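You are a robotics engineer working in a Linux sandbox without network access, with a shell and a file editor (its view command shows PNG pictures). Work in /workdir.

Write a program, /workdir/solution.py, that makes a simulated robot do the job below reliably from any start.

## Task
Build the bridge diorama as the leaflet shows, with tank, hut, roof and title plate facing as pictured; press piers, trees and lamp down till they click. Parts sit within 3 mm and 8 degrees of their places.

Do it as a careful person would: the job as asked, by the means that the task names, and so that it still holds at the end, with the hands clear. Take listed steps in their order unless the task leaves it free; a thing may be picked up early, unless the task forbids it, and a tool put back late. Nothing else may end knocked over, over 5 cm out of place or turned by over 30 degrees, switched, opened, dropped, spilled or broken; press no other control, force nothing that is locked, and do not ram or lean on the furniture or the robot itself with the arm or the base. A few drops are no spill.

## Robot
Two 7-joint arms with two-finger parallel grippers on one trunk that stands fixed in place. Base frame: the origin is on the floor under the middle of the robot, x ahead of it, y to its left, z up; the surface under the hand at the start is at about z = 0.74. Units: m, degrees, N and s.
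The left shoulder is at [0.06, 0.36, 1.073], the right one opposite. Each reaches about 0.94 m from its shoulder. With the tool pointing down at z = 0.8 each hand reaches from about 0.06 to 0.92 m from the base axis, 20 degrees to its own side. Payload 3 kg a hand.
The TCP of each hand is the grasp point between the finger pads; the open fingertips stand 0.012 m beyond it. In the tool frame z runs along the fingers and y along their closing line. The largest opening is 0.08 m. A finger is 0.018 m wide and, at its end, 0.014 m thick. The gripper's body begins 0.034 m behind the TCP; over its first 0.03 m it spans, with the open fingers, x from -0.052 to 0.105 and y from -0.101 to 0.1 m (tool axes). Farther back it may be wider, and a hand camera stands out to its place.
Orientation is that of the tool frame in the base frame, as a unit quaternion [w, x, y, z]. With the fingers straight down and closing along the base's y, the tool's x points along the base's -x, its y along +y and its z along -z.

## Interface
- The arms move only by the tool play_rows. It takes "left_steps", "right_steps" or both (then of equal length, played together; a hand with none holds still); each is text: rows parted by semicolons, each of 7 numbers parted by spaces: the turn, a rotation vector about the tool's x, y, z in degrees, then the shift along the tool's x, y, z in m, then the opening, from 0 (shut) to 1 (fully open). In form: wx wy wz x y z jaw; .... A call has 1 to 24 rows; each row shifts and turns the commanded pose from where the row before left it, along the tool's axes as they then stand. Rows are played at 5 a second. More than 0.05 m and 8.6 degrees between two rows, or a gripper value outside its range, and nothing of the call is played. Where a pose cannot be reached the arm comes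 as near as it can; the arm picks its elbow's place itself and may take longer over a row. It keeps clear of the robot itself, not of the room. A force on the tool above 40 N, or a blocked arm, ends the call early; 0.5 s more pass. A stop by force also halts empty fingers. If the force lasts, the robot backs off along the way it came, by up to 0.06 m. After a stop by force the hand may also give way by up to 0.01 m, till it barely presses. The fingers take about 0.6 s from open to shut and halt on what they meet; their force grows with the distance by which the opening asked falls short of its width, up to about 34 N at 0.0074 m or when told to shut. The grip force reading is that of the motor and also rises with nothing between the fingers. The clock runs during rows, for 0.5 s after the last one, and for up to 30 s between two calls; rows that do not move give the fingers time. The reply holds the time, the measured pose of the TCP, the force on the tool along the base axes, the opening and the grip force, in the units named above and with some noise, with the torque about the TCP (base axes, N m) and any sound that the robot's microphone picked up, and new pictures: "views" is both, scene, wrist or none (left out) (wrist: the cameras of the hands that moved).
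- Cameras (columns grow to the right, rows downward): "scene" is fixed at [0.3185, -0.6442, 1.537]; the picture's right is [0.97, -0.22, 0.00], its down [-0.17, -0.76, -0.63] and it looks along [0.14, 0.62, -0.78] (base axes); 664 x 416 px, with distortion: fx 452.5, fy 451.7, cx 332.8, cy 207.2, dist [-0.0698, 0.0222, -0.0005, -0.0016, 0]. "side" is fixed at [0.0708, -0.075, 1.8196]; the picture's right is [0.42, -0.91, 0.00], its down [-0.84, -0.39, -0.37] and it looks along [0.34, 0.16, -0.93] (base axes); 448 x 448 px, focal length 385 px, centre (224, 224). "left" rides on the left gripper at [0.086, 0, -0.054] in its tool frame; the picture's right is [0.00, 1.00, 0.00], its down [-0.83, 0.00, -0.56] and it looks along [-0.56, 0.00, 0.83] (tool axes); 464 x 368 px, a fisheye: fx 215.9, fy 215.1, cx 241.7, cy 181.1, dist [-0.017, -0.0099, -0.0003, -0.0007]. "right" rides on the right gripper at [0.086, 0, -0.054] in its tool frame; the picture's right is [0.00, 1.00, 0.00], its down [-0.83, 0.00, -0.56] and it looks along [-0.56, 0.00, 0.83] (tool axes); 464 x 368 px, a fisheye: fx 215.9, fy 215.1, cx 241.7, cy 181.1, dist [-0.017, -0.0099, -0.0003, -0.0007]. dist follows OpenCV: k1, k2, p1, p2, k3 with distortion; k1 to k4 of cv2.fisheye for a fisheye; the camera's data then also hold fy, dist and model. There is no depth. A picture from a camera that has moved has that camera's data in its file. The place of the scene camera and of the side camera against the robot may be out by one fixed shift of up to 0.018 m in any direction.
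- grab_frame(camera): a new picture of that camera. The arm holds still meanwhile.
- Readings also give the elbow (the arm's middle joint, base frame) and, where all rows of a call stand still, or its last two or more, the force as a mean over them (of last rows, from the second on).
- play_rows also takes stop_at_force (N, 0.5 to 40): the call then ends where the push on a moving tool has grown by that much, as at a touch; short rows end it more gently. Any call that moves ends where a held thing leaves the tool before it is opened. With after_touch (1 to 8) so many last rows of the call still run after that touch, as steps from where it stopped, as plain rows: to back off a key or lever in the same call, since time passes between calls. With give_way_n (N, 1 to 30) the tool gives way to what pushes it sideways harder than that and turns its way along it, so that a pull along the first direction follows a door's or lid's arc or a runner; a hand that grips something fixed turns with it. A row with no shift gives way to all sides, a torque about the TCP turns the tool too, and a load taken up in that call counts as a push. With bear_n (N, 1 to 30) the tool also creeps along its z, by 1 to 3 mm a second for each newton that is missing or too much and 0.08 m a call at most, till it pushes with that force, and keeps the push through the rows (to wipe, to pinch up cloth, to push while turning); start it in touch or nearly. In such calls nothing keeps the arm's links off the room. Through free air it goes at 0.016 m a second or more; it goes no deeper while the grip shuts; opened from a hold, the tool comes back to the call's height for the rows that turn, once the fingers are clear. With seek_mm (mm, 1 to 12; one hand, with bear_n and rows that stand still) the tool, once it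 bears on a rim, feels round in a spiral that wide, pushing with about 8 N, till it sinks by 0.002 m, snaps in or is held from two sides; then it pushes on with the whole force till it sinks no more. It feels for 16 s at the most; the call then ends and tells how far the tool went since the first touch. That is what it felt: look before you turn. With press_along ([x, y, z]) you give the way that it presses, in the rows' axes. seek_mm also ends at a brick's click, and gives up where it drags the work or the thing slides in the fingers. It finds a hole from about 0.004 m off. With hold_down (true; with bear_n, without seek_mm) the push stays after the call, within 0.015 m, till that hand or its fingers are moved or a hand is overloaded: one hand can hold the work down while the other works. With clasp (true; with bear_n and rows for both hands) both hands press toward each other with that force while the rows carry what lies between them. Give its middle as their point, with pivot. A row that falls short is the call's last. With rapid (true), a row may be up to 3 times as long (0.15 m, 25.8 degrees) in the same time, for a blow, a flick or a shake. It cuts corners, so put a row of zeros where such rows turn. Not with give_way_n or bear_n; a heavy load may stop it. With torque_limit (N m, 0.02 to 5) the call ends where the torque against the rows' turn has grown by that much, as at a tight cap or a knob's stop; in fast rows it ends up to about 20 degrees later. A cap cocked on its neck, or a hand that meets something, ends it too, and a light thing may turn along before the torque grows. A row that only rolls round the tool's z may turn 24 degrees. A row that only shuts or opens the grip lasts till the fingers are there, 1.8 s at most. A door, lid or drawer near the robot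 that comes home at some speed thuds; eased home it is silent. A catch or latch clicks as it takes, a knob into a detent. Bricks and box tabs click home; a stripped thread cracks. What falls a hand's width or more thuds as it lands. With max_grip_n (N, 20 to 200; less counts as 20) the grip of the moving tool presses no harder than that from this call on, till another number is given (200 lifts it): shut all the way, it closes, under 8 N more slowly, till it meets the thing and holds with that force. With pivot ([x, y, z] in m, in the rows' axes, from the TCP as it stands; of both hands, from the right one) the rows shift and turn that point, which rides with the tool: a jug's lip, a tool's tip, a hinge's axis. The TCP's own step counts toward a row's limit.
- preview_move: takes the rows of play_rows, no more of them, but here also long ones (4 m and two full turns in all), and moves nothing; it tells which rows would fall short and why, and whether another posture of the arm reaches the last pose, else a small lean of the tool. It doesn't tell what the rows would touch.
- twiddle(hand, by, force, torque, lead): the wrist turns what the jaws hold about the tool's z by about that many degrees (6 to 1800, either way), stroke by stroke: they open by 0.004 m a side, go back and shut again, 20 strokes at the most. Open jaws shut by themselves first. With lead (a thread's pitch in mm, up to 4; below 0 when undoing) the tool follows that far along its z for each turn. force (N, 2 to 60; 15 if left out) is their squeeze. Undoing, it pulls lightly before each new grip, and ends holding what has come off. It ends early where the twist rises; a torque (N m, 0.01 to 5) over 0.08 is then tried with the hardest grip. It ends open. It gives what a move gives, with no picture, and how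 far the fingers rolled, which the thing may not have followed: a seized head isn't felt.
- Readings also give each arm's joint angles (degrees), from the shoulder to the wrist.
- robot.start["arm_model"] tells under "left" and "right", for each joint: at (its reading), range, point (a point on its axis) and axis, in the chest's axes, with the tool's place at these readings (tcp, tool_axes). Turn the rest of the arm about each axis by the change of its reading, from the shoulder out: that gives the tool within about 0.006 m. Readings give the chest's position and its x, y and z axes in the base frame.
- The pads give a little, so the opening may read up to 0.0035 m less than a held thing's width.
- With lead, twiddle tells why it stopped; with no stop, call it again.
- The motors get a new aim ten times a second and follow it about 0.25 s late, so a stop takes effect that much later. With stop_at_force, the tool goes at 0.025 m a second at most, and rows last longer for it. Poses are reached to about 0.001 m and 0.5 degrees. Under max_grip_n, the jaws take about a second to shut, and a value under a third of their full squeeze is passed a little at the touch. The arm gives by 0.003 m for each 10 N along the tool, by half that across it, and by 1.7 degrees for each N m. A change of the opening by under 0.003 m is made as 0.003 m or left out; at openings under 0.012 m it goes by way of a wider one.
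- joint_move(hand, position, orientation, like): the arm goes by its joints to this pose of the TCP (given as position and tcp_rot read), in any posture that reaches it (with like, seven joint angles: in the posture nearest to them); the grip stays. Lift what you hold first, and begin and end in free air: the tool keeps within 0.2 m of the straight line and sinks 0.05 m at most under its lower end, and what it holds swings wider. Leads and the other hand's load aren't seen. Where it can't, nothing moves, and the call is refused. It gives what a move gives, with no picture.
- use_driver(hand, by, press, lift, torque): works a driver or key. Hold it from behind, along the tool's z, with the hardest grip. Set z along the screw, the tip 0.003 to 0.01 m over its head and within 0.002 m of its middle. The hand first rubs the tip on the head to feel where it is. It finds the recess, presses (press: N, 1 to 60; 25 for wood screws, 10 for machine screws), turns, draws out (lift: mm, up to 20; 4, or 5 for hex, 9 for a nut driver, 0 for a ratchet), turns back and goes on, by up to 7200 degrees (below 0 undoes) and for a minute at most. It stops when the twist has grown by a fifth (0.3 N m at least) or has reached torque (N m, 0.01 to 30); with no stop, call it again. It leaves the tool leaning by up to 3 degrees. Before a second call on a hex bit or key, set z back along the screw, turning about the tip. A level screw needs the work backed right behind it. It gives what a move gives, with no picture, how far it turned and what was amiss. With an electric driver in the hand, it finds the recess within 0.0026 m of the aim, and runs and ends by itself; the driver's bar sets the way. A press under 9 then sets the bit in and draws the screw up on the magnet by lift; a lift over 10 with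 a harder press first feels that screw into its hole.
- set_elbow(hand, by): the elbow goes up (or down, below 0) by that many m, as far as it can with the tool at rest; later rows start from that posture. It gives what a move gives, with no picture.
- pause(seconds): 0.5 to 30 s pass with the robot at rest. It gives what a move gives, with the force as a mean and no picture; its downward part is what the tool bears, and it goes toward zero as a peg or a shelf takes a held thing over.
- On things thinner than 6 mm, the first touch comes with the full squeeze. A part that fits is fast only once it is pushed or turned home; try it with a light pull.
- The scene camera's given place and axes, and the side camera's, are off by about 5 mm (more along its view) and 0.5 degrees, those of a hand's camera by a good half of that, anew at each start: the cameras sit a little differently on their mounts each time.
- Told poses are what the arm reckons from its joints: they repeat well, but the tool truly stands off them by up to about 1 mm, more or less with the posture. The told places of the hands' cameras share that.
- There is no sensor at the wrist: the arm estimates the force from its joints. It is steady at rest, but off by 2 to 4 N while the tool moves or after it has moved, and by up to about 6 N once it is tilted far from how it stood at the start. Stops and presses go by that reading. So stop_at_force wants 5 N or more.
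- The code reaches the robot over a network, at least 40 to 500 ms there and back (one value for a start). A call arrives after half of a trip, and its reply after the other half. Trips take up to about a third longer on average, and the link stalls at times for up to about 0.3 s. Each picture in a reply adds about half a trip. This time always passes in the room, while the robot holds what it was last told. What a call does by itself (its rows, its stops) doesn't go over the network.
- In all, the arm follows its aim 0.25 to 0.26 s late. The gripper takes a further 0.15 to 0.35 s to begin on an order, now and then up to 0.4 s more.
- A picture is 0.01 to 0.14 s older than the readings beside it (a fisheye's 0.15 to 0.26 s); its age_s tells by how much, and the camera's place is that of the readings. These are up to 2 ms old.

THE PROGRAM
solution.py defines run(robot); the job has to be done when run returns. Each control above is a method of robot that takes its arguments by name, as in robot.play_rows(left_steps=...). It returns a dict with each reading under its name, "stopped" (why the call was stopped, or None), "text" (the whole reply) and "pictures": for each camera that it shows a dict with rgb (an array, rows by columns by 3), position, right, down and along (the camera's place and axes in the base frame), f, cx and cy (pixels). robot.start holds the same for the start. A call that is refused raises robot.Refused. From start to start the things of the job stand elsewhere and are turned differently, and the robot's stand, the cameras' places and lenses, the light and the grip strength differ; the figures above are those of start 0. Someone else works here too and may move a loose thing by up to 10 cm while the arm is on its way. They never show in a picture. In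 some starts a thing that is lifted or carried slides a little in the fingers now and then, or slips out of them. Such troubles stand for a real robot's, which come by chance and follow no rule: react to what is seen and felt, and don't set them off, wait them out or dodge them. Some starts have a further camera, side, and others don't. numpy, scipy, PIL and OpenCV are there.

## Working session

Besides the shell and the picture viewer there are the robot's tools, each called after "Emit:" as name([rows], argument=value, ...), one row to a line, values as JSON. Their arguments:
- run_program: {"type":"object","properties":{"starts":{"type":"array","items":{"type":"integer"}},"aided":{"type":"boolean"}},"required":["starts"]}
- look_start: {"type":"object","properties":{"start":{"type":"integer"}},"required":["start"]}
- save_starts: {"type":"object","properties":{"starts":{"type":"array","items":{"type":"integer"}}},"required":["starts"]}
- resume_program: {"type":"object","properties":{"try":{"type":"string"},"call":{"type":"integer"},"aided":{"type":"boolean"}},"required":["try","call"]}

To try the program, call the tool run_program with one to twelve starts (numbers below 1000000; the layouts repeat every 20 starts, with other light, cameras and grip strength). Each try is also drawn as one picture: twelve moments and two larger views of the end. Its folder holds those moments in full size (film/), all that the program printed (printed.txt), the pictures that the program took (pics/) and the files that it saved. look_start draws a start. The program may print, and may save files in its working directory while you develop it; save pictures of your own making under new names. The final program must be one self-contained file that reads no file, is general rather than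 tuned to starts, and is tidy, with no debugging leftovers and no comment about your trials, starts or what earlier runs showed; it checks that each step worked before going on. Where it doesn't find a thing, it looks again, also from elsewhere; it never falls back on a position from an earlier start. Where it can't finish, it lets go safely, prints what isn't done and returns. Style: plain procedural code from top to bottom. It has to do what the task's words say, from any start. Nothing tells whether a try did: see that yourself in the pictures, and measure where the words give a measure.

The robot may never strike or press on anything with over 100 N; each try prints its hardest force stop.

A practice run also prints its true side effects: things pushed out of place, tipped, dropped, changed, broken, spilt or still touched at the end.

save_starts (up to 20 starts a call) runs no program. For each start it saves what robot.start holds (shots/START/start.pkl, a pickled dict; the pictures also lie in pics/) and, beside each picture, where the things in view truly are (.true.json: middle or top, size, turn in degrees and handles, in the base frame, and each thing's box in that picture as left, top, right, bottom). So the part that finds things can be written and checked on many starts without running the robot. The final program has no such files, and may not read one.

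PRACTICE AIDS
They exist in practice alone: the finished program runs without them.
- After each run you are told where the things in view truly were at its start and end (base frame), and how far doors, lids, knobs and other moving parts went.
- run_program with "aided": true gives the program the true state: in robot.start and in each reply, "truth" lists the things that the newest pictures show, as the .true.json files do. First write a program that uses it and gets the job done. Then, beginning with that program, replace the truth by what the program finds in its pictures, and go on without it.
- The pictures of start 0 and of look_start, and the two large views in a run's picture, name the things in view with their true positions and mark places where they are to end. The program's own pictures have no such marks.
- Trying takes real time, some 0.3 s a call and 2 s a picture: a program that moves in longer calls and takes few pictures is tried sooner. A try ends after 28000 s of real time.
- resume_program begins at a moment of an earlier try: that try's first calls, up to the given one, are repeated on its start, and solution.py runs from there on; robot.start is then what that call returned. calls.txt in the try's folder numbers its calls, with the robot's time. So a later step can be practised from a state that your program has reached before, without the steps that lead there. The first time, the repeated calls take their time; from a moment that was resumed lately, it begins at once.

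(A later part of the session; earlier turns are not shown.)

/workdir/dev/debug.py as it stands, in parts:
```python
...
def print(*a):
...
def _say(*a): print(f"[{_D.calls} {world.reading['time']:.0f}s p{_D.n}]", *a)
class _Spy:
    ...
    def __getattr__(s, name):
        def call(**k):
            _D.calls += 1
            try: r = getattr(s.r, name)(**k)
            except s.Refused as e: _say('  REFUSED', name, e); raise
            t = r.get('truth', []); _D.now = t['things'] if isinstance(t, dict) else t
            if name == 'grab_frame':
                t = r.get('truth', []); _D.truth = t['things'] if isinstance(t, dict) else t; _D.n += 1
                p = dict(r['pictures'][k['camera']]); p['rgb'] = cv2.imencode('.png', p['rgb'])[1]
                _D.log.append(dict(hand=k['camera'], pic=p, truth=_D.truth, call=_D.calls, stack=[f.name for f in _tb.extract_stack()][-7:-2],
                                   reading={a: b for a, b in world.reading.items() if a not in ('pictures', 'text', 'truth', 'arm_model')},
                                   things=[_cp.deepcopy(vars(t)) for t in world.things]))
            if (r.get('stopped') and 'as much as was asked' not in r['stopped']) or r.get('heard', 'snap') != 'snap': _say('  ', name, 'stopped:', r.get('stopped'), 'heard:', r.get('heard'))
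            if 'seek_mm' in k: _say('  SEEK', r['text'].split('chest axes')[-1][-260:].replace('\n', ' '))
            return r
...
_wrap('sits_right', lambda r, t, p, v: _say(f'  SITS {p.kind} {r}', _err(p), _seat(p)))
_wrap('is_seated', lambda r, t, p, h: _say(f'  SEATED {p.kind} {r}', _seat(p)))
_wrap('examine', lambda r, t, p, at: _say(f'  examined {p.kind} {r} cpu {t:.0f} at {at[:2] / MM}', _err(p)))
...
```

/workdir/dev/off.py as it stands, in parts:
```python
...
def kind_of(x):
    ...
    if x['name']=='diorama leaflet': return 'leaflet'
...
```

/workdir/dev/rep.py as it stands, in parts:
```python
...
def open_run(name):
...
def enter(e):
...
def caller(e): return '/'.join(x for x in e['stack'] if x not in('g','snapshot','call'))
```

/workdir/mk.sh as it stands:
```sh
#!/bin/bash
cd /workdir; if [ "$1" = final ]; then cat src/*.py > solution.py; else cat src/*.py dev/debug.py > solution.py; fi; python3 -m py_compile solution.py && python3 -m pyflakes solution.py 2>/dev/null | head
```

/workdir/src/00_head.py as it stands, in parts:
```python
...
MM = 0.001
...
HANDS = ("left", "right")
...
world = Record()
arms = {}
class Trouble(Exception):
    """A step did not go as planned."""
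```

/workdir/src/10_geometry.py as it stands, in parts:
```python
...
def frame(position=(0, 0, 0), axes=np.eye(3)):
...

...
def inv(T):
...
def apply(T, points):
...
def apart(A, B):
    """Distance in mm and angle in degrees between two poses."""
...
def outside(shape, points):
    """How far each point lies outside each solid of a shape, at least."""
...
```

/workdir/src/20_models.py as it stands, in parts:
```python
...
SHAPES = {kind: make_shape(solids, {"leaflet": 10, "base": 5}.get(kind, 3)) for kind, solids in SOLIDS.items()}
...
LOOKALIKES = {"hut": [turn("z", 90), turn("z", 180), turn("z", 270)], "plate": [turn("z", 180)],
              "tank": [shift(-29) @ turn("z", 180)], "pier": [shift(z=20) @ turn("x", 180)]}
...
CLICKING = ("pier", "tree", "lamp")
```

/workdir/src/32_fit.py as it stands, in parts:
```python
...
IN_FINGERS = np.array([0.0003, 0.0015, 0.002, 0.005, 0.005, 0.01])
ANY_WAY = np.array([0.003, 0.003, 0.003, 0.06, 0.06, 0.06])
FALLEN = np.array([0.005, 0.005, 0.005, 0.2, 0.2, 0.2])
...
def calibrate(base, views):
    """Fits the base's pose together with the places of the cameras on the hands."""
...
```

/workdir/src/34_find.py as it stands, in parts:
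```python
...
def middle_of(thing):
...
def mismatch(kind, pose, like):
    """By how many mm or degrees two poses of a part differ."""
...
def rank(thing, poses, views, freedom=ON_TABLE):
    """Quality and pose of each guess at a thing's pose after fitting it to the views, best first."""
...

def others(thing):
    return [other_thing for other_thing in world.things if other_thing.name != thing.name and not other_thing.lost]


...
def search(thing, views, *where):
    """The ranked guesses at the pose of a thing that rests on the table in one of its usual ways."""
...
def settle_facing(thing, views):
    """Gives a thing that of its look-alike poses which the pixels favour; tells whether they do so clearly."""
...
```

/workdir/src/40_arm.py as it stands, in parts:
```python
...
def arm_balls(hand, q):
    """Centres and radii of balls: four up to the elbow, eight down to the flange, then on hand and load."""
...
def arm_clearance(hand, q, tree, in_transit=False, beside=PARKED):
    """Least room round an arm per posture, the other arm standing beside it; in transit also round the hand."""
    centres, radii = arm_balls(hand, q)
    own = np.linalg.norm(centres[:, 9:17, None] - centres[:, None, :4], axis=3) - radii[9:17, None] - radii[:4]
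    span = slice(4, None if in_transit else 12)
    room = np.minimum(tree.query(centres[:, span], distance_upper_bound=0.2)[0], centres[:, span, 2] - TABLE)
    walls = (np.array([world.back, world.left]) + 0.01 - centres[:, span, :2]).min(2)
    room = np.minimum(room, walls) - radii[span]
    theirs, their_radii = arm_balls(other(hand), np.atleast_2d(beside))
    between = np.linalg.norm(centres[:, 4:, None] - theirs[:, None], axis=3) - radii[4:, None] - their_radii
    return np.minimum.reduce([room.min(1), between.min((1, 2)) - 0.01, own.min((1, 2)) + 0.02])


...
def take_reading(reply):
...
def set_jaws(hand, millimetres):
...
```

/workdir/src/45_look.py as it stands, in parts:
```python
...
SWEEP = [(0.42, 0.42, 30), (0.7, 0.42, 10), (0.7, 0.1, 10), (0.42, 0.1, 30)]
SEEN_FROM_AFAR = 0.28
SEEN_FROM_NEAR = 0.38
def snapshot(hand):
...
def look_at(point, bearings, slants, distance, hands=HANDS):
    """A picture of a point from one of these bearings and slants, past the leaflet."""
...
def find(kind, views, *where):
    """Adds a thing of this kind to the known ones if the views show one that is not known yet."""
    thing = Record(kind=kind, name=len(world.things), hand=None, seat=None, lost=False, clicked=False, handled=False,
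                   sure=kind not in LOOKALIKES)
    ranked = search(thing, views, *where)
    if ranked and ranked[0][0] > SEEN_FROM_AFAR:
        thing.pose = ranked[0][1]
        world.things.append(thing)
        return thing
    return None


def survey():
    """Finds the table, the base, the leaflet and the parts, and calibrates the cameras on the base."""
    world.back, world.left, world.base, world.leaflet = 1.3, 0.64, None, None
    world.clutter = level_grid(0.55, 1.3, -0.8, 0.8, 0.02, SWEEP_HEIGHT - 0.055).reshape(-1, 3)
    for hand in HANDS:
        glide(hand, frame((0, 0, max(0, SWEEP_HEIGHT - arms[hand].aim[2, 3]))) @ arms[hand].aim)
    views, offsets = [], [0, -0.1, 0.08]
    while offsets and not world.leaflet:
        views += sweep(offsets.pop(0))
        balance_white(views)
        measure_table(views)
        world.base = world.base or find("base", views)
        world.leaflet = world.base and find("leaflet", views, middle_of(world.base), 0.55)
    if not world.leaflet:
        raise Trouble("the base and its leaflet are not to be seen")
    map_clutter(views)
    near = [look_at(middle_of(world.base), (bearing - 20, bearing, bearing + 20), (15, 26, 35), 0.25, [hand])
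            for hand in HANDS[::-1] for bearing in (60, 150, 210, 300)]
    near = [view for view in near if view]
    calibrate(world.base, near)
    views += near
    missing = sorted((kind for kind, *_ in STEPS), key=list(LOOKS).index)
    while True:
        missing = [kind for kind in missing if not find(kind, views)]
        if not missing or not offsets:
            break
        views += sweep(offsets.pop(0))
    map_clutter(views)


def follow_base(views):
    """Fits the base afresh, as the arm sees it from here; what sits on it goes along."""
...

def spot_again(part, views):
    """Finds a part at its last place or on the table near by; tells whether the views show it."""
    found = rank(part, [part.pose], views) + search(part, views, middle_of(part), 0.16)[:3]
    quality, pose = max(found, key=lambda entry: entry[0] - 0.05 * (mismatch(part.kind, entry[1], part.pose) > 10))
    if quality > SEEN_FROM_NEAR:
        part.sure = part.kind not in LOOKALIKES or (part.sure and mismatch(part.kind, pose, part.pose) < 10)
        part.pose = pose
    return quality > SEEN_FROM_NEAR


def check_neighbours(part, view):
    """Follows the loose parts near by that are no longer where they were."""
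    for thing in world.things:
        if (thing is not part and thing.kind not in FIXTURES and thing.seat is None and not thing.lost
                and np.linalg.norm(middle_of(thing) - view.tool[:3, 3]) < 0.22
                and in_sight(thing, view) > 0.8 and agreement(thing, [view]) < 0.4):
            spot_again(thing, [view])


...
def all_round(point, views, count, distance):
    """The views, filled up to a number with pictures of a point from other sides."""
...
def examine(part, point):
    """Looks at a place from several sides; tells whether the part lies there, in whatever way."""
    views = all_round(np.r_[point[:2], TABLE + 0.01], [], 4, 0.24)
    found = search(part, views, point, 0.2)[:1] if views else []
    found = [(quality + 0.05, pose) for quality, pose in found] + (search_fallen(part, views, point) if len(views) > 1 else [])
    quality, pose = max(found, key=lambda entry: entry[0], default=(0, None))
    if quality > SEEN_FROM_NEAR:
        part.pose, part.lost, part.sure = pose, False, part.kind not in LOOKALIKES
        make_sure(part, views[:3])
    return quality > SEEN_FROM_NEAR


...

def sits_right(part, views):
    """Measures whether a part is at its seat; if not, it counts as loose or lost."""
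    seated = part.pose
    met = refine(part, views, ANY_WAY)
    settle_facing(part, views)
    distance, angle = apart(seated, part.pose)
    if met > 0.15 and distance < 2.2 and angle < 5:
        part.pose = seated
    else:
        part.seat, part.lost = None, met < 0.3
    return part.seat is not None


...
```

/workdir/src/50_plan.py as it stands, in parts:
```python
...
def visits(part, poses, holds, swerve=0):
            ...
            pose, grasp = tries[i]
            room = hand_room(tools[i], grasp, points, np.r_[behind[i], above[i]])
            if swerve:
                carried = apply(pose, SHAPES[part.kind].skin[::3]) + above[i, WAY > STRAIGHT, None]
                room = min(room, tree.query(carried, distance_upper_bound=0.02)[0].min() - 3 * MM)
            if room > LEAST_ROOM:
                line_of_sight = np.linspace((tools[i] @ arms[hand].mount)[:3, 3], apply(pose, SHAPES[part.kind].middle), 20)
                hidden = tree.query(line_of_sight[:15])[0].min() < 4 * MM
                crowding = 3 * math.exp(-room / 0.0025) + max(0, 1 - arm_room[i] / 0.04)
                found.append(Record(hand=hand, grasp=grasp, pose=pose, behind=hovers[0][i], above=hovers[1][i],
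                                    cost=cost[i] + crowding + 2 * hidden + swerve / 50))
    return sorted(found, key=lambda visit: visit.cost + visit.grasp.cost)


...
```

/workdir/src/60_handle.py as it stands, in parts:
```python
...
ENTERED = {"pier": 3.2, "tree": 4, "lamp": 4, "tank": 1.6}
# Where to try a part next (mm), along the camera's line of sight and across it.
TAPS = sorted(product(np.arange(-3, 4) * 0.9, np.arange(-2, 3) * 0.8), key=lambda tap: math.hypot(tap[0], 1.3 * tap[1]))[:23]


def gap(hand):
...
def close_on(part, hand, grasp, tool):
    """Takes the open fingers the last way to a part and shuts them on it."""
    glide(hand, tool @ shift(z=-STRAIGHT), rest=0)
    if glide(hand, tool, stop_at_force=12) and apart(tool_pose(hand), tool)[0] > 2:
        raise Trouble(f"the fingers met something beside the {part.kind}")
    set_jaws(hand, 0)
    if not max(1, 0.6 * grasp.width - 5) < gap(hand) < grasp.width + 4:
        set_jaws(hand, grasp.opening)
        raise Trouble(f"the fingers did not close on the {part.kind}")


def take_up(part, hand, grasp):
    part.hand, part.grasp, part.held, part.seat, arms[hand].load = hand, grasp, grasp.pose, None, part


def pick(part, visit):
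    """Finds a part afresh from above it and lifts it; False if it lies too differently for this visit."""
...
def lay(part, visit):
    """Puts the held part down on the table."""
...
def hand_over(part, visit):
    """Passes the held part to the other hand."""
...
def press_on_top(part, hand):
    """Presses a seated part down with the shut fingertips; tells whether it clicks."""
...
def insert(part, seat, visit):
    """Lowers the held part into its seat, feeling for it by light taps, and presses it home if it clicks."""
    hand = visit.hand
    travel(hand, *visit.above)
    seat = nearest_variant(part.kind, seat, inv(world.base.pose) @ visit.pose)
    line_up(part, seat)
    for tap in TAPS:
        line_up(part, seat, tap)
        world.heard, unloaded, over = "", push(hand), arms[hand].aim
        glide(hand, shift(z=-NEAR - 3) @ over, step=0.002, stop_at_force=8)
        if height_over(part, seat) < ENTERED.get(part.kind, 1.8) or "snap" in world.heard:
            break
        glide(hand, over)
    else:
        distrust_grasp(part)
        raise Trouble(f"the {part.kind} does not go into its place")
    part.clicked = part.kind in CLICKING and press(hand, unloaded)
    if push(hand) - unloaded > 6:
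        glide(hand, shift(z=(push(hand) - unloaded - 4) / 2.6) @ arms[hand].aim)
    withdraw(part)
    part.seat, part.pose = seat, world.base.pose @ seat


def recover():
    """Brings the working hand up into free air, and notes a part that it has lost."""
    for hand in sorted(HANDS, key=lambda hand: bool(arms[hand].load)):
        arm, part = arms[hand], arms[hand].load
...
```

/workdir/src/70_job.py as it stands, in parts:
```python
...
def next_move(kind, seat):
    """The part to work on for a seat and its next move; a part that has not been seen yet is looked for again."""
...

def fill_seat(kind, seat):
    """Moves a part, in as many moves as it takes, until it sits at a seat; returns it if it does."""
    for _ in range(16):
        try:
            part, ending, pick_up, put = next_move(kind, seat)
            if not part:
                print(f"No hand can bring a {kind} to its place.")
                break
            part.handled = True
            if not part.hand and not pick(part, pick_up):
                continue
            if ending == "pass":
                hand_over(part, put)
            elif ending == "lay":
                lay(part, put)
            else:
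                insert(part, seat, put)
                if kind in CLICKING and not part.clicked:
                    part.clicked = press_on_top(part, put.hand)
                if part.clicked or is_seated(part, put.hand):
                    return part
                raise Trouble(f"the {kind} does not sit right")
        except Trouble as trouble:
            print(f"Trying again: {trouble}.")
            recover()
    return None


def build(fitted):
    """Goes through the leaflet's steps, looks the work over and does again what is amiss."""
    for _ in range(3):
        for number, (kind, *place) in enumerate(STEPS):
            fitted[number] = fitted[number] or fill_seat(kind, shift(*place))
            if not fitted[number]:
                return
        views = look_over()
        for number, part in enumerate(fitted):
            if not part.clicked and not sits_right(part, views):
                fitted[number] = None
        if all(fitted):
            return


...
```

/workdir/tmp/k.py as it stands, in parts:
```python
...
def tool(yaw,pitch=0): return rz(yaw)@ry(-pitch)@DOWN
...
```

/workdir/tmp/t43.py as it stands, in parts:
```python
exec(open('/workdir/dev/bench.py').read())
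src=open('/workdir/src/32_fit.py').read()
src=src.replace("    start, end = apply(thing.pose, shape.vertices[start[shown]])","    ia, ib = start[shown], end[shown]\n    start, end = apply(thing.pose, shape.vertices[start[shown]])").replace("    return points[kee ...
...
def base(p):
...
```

```bash
cd /workdir; python3 - <<'E'
import re
def sub(path, old, new, count=1):
    p='/workdir/src/'+path; s=open(p).read(); assert old in s, (path, old); open(p,'w').write(s.replace(old,new,count))
def between(path, a, b, new):
    p='/workdir/src/'+path; s=open(p).read(); i=s.index(a); j=s.index(b,i) if b else len(s); open(p,'w').write(s[:i]+new+s[j:])

sub('32_fit.py','ANY_WAY =','IN_SEAT = np.array([0.0003, 0.0003, 0.0003, 1e-6, 1e-6, 0.005])\nANY_WAY =')
sub('34_find.py','def others(thing):','''def nudged(pose):
    """A pose and its near neighbours, so that a fit does not stay caught on the wrong edges."""
    return [pose] + [frame(axis * (1, 1, 0) * step * MM) @ pose for axis in pose[:3, :3].T if abs(axis[2]) < 0.6
                     for step in (-5, -2.5, 2.5, 5)]


def others(thing):''')
sub('45_look.py','''    thing = Record(kind=kind, name=len(world.things), hand=None, seat=None, lost=False, clicked=False, handled=False,
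                   sure=kind not in LOOKALIKES)''','''    thing = Record(kind=kind, name=len(world.things), hand=None, seat=None, lost=False, examined=False,
                   handled=False, clicked=False, sure=kind not in LOOKALIKES)''')
between('45_look.py','    near = [look_at(middle_of(world.base)','    missing = sorted','''    for hand, (bearing, slants, distance) in product(HANDS[::-1], BASE_VIEWS):
        view = look_at(middle_of(world.base), (bearing - 20, bearing, bearing + 20), slants, distance, [hand])
        views += [view] if view else []
    calibrate(world.base, views)
''')
sub('45_look.py','SEEN_FROM_AFAR =','''# Bearing, slants and distance of the views by which the cameras are calibrated.
BASE_VIEWS = [(60, (15, 26, 35), 0.25), (120, (35, 45), 0.17), (160, (15, 26, 35), 0.25),
              (200, (35, 45), 0.15), (240, (15, 26, 35), 0.25), (300, (26, 40), 0.2)]
SEEN_FROM_AFAR =''')
between('45_look.py','def spot_again','def check_neighbours','''def spot_again(part, views):
    """Finds a part at its last place or, unless that was examined, near by; tells whether the views show it."""
    quality, pose = rank(part, nudged(part.pose), views)[0]
    skin = SHAPES[part.kind].skin
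    last_place = cKDTree(apply(pose, skin))
    for rival_quality, rival in [] if part.examined else search(part, views, middle_of(part), 0.16)[:3]:
        overlaps = last_place.query(apply(rival, skin))[0].min() < 3 * MM
        if mismatch(part.kind, rival, pose) > 5 and (overlaps or quality < SEEN_FROM_NEAR + 0.1):
            rival_quality, rival = rank(part, nudged(rival), views)[0]
            if rival_quality > quality + 0.04 * (mismatch(part.kind, rival, part.pose) > 10):
                quality, pose = rival_quality, rival
    if quality > SEEN_FROM_NEAR:
        part.sure = part.kind not in LOOKALIKES or (part.sure and mismatch(part.kind, pose, part.pose) < 10)
        part.pose = pose
    return quality > SEEN_FROM_NEAR


''')
sub('45_look.py','part.pose, part.lost, part.sure = pose, False, part.kind not in LOOKALIKES','part.pose, part.lost, part.examined, part.sure = pose, False, True, part.kind not in LOOKALIKES')
between('45_look.py','def sits_right',None,'''def clearly_turned(part, views):
    """Whether the views show a part clearly facing another way than it should."""
    guess = Record(**vars(part))
    return settle_facing(guess, views) and mismatch(part.kind, guess.pose, part.pose) > 45


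def sits_right(part, views):
    """Measures whether a part is at its seat; if not, it counts as lost."""
    as_seated = rank(part, [part.pose], views, IN_SEAT)[0][0]
    quality, pose = rank(part, nudged(part.pose), views, ANY_WAY)[0]
    middle = frame(SHAPES[part.kind].middle)
    distance, angle = apart(part.pose @ middle, pose @ middle)
    elsewhere = quality > as_seated + 0.04 and (distance > 2.3 or angle > 6)
    if as_seated < 0.3 or elsewhere or clearly_turned(part, views):
        part.pose, part.seat, part.lost = pose, None, True
    return not part.lost


def is_seated(part, hand, doubtful):
    """Checks a part that a hand has just left: by one picture, and in doubt from more sides."""
    views = [snapshot(hand)]
    follow_base(views)
    quality, pose = rank(part, nudged(part.pose), views)[0]
    if (not doubtful and quality > SEEN_FROM_NEAR and mismatch(part.kind, pose, part.pose) < 1.5
            and not clearly_turned(part, views)):
        return True
    follow_base(all_round(middle_of(part), views, 3, 0.18))
    return sits_right(part, views)
''')
sub('50_plan.py','+ 2 * hidden +','+ 5 * hidden +')
between('60_handle.py','# Where to try','\n\ndef gap','''# Where to try a part next (mm), along the camera's line of sight and across it.
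TAPS = sorted(product(np.arange(-2, 3) * 0.9, repeat=2), key=lambda tap: math.hypot(tap[0], 1.2 * tap[1]))[:21]
''')
sub('60_handle.py','''    if not max(1, 0.6 * grasp.width - 5) < gap(hand) < grasp.width + 4:
        set_jaws(hand, grasp.opening)
''','''    if not max(1, (grasp.width - 5) * grasp.final) < gap(hand) < grasp.width + 4:
        set_jaws(hand, grasp.opening)
        part.lost = not part.hand
''')
sub('60_handle.py','''        raise Trouble(f"the fingers met''','''        part.lost = not part.hand
        raise Trouble(f"the fingers met''')
sub('60_handle.py','''    part.hand, part.grasp, part.held, part.seat, arms[hand].load = hand, grasp, grasp.pose, None, part''','''    part.hand, part.grasp, part.held, part.examined = hand, grasp, grasp.pose, False
    arms[hand].load = part''')
sub('60_handle.py','''    """Lowers the held part into its seat, feeling for it by light taps, and presses it home if it clicks."""''','''    """Lowers the held part into its seat by light taps, presses it home if it is to click, and checks it."""''')
sub('60_handle.py','''    part.seat, part.pose = seat, world.base.pose @ seat
''','''    part.seat, part.pose = seat, world.base.pose @ seat
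    if part.kind in CLICKING and not part.clicked:
        part.clicked = press_on_top(part, hand)
    if not part.clicked and not is_seated(part, hand, doubtful=tap not in TAPS[:3]):
        raise Trouble(f"the {part.kind} does not sit right")
''')
between('70_job.py','def fill_seat','def build','''def fill_seat(kind, seat):
    """Moves a part, in as many moves as it takes, until it sits at a seat; returns it if it does."""
    misses = 0
    for _ in range(20):
        try:
            part, ending, pick_up, put = next_move(kind, seat)
            if not part:
                print(f"No hand can bring a {kind} to its place.")
                break
            part.handled = True
            if not part.hand and not pick(part, pick_up):
                misses += 1
                part.lost = misses % 3 == 0
            elif ending == "pass":
                hand_over(part, put)
            elif ending == "lay":
                lay(part, put)
            else:
                insert(part, seat, put)
                return part
        except Trouble as trouble:
            print(f"Trying again: {trouble}.")
            recover()
    return None


''')
sub('40_arm.py','''    room = np.minimum(room, walls) - radii[span]
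''','''    room = np.minimum(room, walls) - radii[span]
    if in_transit and arms[hand].load:
        room = np.c_[room, centres[:, -1, :2] - (world.front, world.right)]
''')
E
sed -i "s/_wrap('is_seated', lambda r, t, p, h:/_wrap('is_seated', lambda r, t, p, h, doubtful:/" dev/debug.py; ./mk.sh; grep -n "p8[01]\]" runs/015_start3/log.txt | head; sed -n '/p79\]/,/p81\]/p' runs/015_start3/log.txt | cut -c1-200 | head -20
```

```text
192:[441 775s p80]   load gap 24.8 at [-13.2  -0.   44.7] est-true [ 0.1 -0.5 -0. ]  tilt 2.2/2
193:[446 783s p80] PLAN tree cpu 1.7: l 0.0 w26 tilt15 at [559.2 370. ] > l 0.3 w26 tilt15 at [325.9 164.3] final
194:[451 791s p81]   spot tree True cpu 0.4 est-true [ 0.6 -0.1  0.5]  tilt 0.0/0
195:[455 798s p81]   pick True gap 25.6
[433 759s p79]   spot tree True cpu 0.6 est-true [-0.6 -0.6  1.1]  tilt 88.0/90
[437 766s p79]   pick True gap 25.2
[441 775s p80]   load gap 24.8 at [-13.2  -0.   44.7] est-true [ 0.1 -0.5 -0. ]  tilt 2.2/2
[446 783s p80] PLAN tree cpu 1.7: l 0.0 w26 tilt15 at [559.2 370. ] > l 0.3 w26 tilt15 at [325.9 164.3] final
[451 791s p81]   spot tree True cpu 0.4 est-true [ 0.6 -0.1  0.5]  tilt 0.0/0
```

```bash
cd /workdir; export OMP_NUM_THREADS=1 OPENBLAS_NUM_THREADS=1; cat > tmp/t49.py <<'E'
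exec(open('/workdir/dev/rep.py').read())
log=open_run('015_start3')
for i in range(70,86):
    if i>=len(log): break
    e=log[i]; v=enter(e); x=[x for x in e['truth'] if kind_of(x)=='leaflet']; take_reading(e['reading']); L=world.leaflet
    sk=apply(L.pose,SHAPES['leaflet'].skin); arms[e['hand']].load=None
    c,rad=arm_balls(e['hand'],arms[e['hand']].q[None]); d=cKDTree(sk).query(c[0])[0]-rad
    print(i+1,e['call'],e['hand'],caller(e)[-25:],v.tool[:3,3],(x[0]['centre'],x[0]['yaw']) if x else None,middle_of(L),d.argmin(),d.min().round(3))
E
python3 tmp/t49.py; sed -n 436,452p runs/015_start3/calls.txt | cut -c1-250
```

```text
71 380 left fit_part/lay/look_at_load [0.57 0.3  0.82] None [ 0.67 -0.04  0.87] 13 0.049
72 390 left run/build/fit_part/pick [0.61 0.3  0.82] None [ 0.67 -0.04  0.87] 13 0.022
73 397 left fit_part/lay/look_at_load [0.57 0.36 0.85] None [ 0.67 -0.04  0.87] 17 0.148
74 407 left run/build/fit_part/pick [0.57 0.35 0.85] None [ 0.67 -0.04  0.87] 16 0.115
75 414 left sert/line_up/look_at_load [ 0.35 -0.05  0.89] ([0.673, -0.04, 0.873], -92.0) [ 0.67 -0.04  0.87] 13 0.215
76 417 left sert/line_up/look_at_load [ 0.35 -0.05  0.84] ([0.673, -0.04, 0.873], -92.0) [ 0.67 -0.04  0.87] 13 0.187
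77 422 left sert/line_up/look_at_load [ 0.35 -0.05  0.84] ([0.673, -0.04, 0.873], -92.0) [ 0.67 -0.04  0.87] 13 0.187
78 429 left e>/run/run/build/fit_part [ 0.35 -0.05  0.9 ] ([0.673, -0.04, 0.873], -92.0) [ 0.67 -0.04  0.87] 13 0.216
79 433 left run/build/fit_part/pick [ 0.34 -0.25  0.83] ([0.673, -0.04, 0.873], -92.0) [ 0.67 -0.04  0.87] 17 0.221
80 441 left fit_part/lay/look_at_load [0.56 0.36 0.85] None [ 0.67 -0.04  0.87] 10 0.056
81 451 left run/build/fit_part/pick [0.54 0.37 0.86] None [ 0.67 -0.04  0.87] 14 0.151
82 458 left sert/line_up/look_at_load [0.33 0.16 0.91] ([0.676, -0.057, 0.873], -92.0) [ 0.67 -0.04  0.87] 16 0.22
83 461 left sert/line_up/look_at_load [0.33 0.17 0.85] ([0.676, -0.057, 0.873], -92.0) [ 0.67 -0.04  0.87] 16 0.188
84 471 left e>/run/run/build/fit_part [0.34 0.16 0.9 ] ([0.676, -0.057, 0.873], -92.0) [ 0.67 -0.04  0.87] 16 0.199
85 476 right run/build/fit_part/pick [ 0.38 -0.38  0.83] None [ 0.67 -0.04  0.87] 9 0.182
86 483 right fit_part/lay/look_at_load [ 0.43 -0.22  0.83] ([0.676, -0.057, 0.873], -92.0) [ 0.67 -0.04  0.87] 14 0.077
436 764.6 s play_rows
437 766.4 s play_rows
438 770.3 s joint_move
439 773.3 s joint_move
440 775.0 s play_rows
441 775.2 s grab_frame
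442 776.6 s play_rows
443 778.4 s play_rows
444 779.9 s play_rows
445 781.3 s play_rows
446 782.9 s play_rows
447 786.5 s joint_move
448 789.1 s joint_move
449 790.3 s play_rows
450 791.2 s play_rows
451 791.5 s grab_frame
452 793.2 s play_rows
```

```bash
cd /workdir; python3 - <<'E'
def sub(path, old, new, count=1):
    p='/workdir/'+path; s=open(p).read(); assert old in s, (path, old); open(p,'w').write(s.replace(old,new,count))
sub('src/50_plan.py','+ max(0, 1 - arm_room[i] / 0.04)','+ 2 * max(0, 1 - arm_room[i] / 0.05)')
sub('dev/debug.py',"            if 'seek_mm' in k:","""            if getattr(world, 'leaflet', None) and name != 'grab_frame':
                for h in HANDS:
                    if not arms[h].parked:
                        c, rad = arm_balls(h, np.radians(r[h + '_joint angles'])[None]); d = outside(SHAPES['leaflet'], apply(inv(world.leaflet.pose), c[0, :12])).min(1) - rad[:12]
                        if d.min() < 0.004: _say('  CLOSE to leaflet', name, h, d.argmin(), round(d.min() / MM, 1))
            if 'seek_mm' in k:""")
E
./mk.sh
```

```text
(no output)
```

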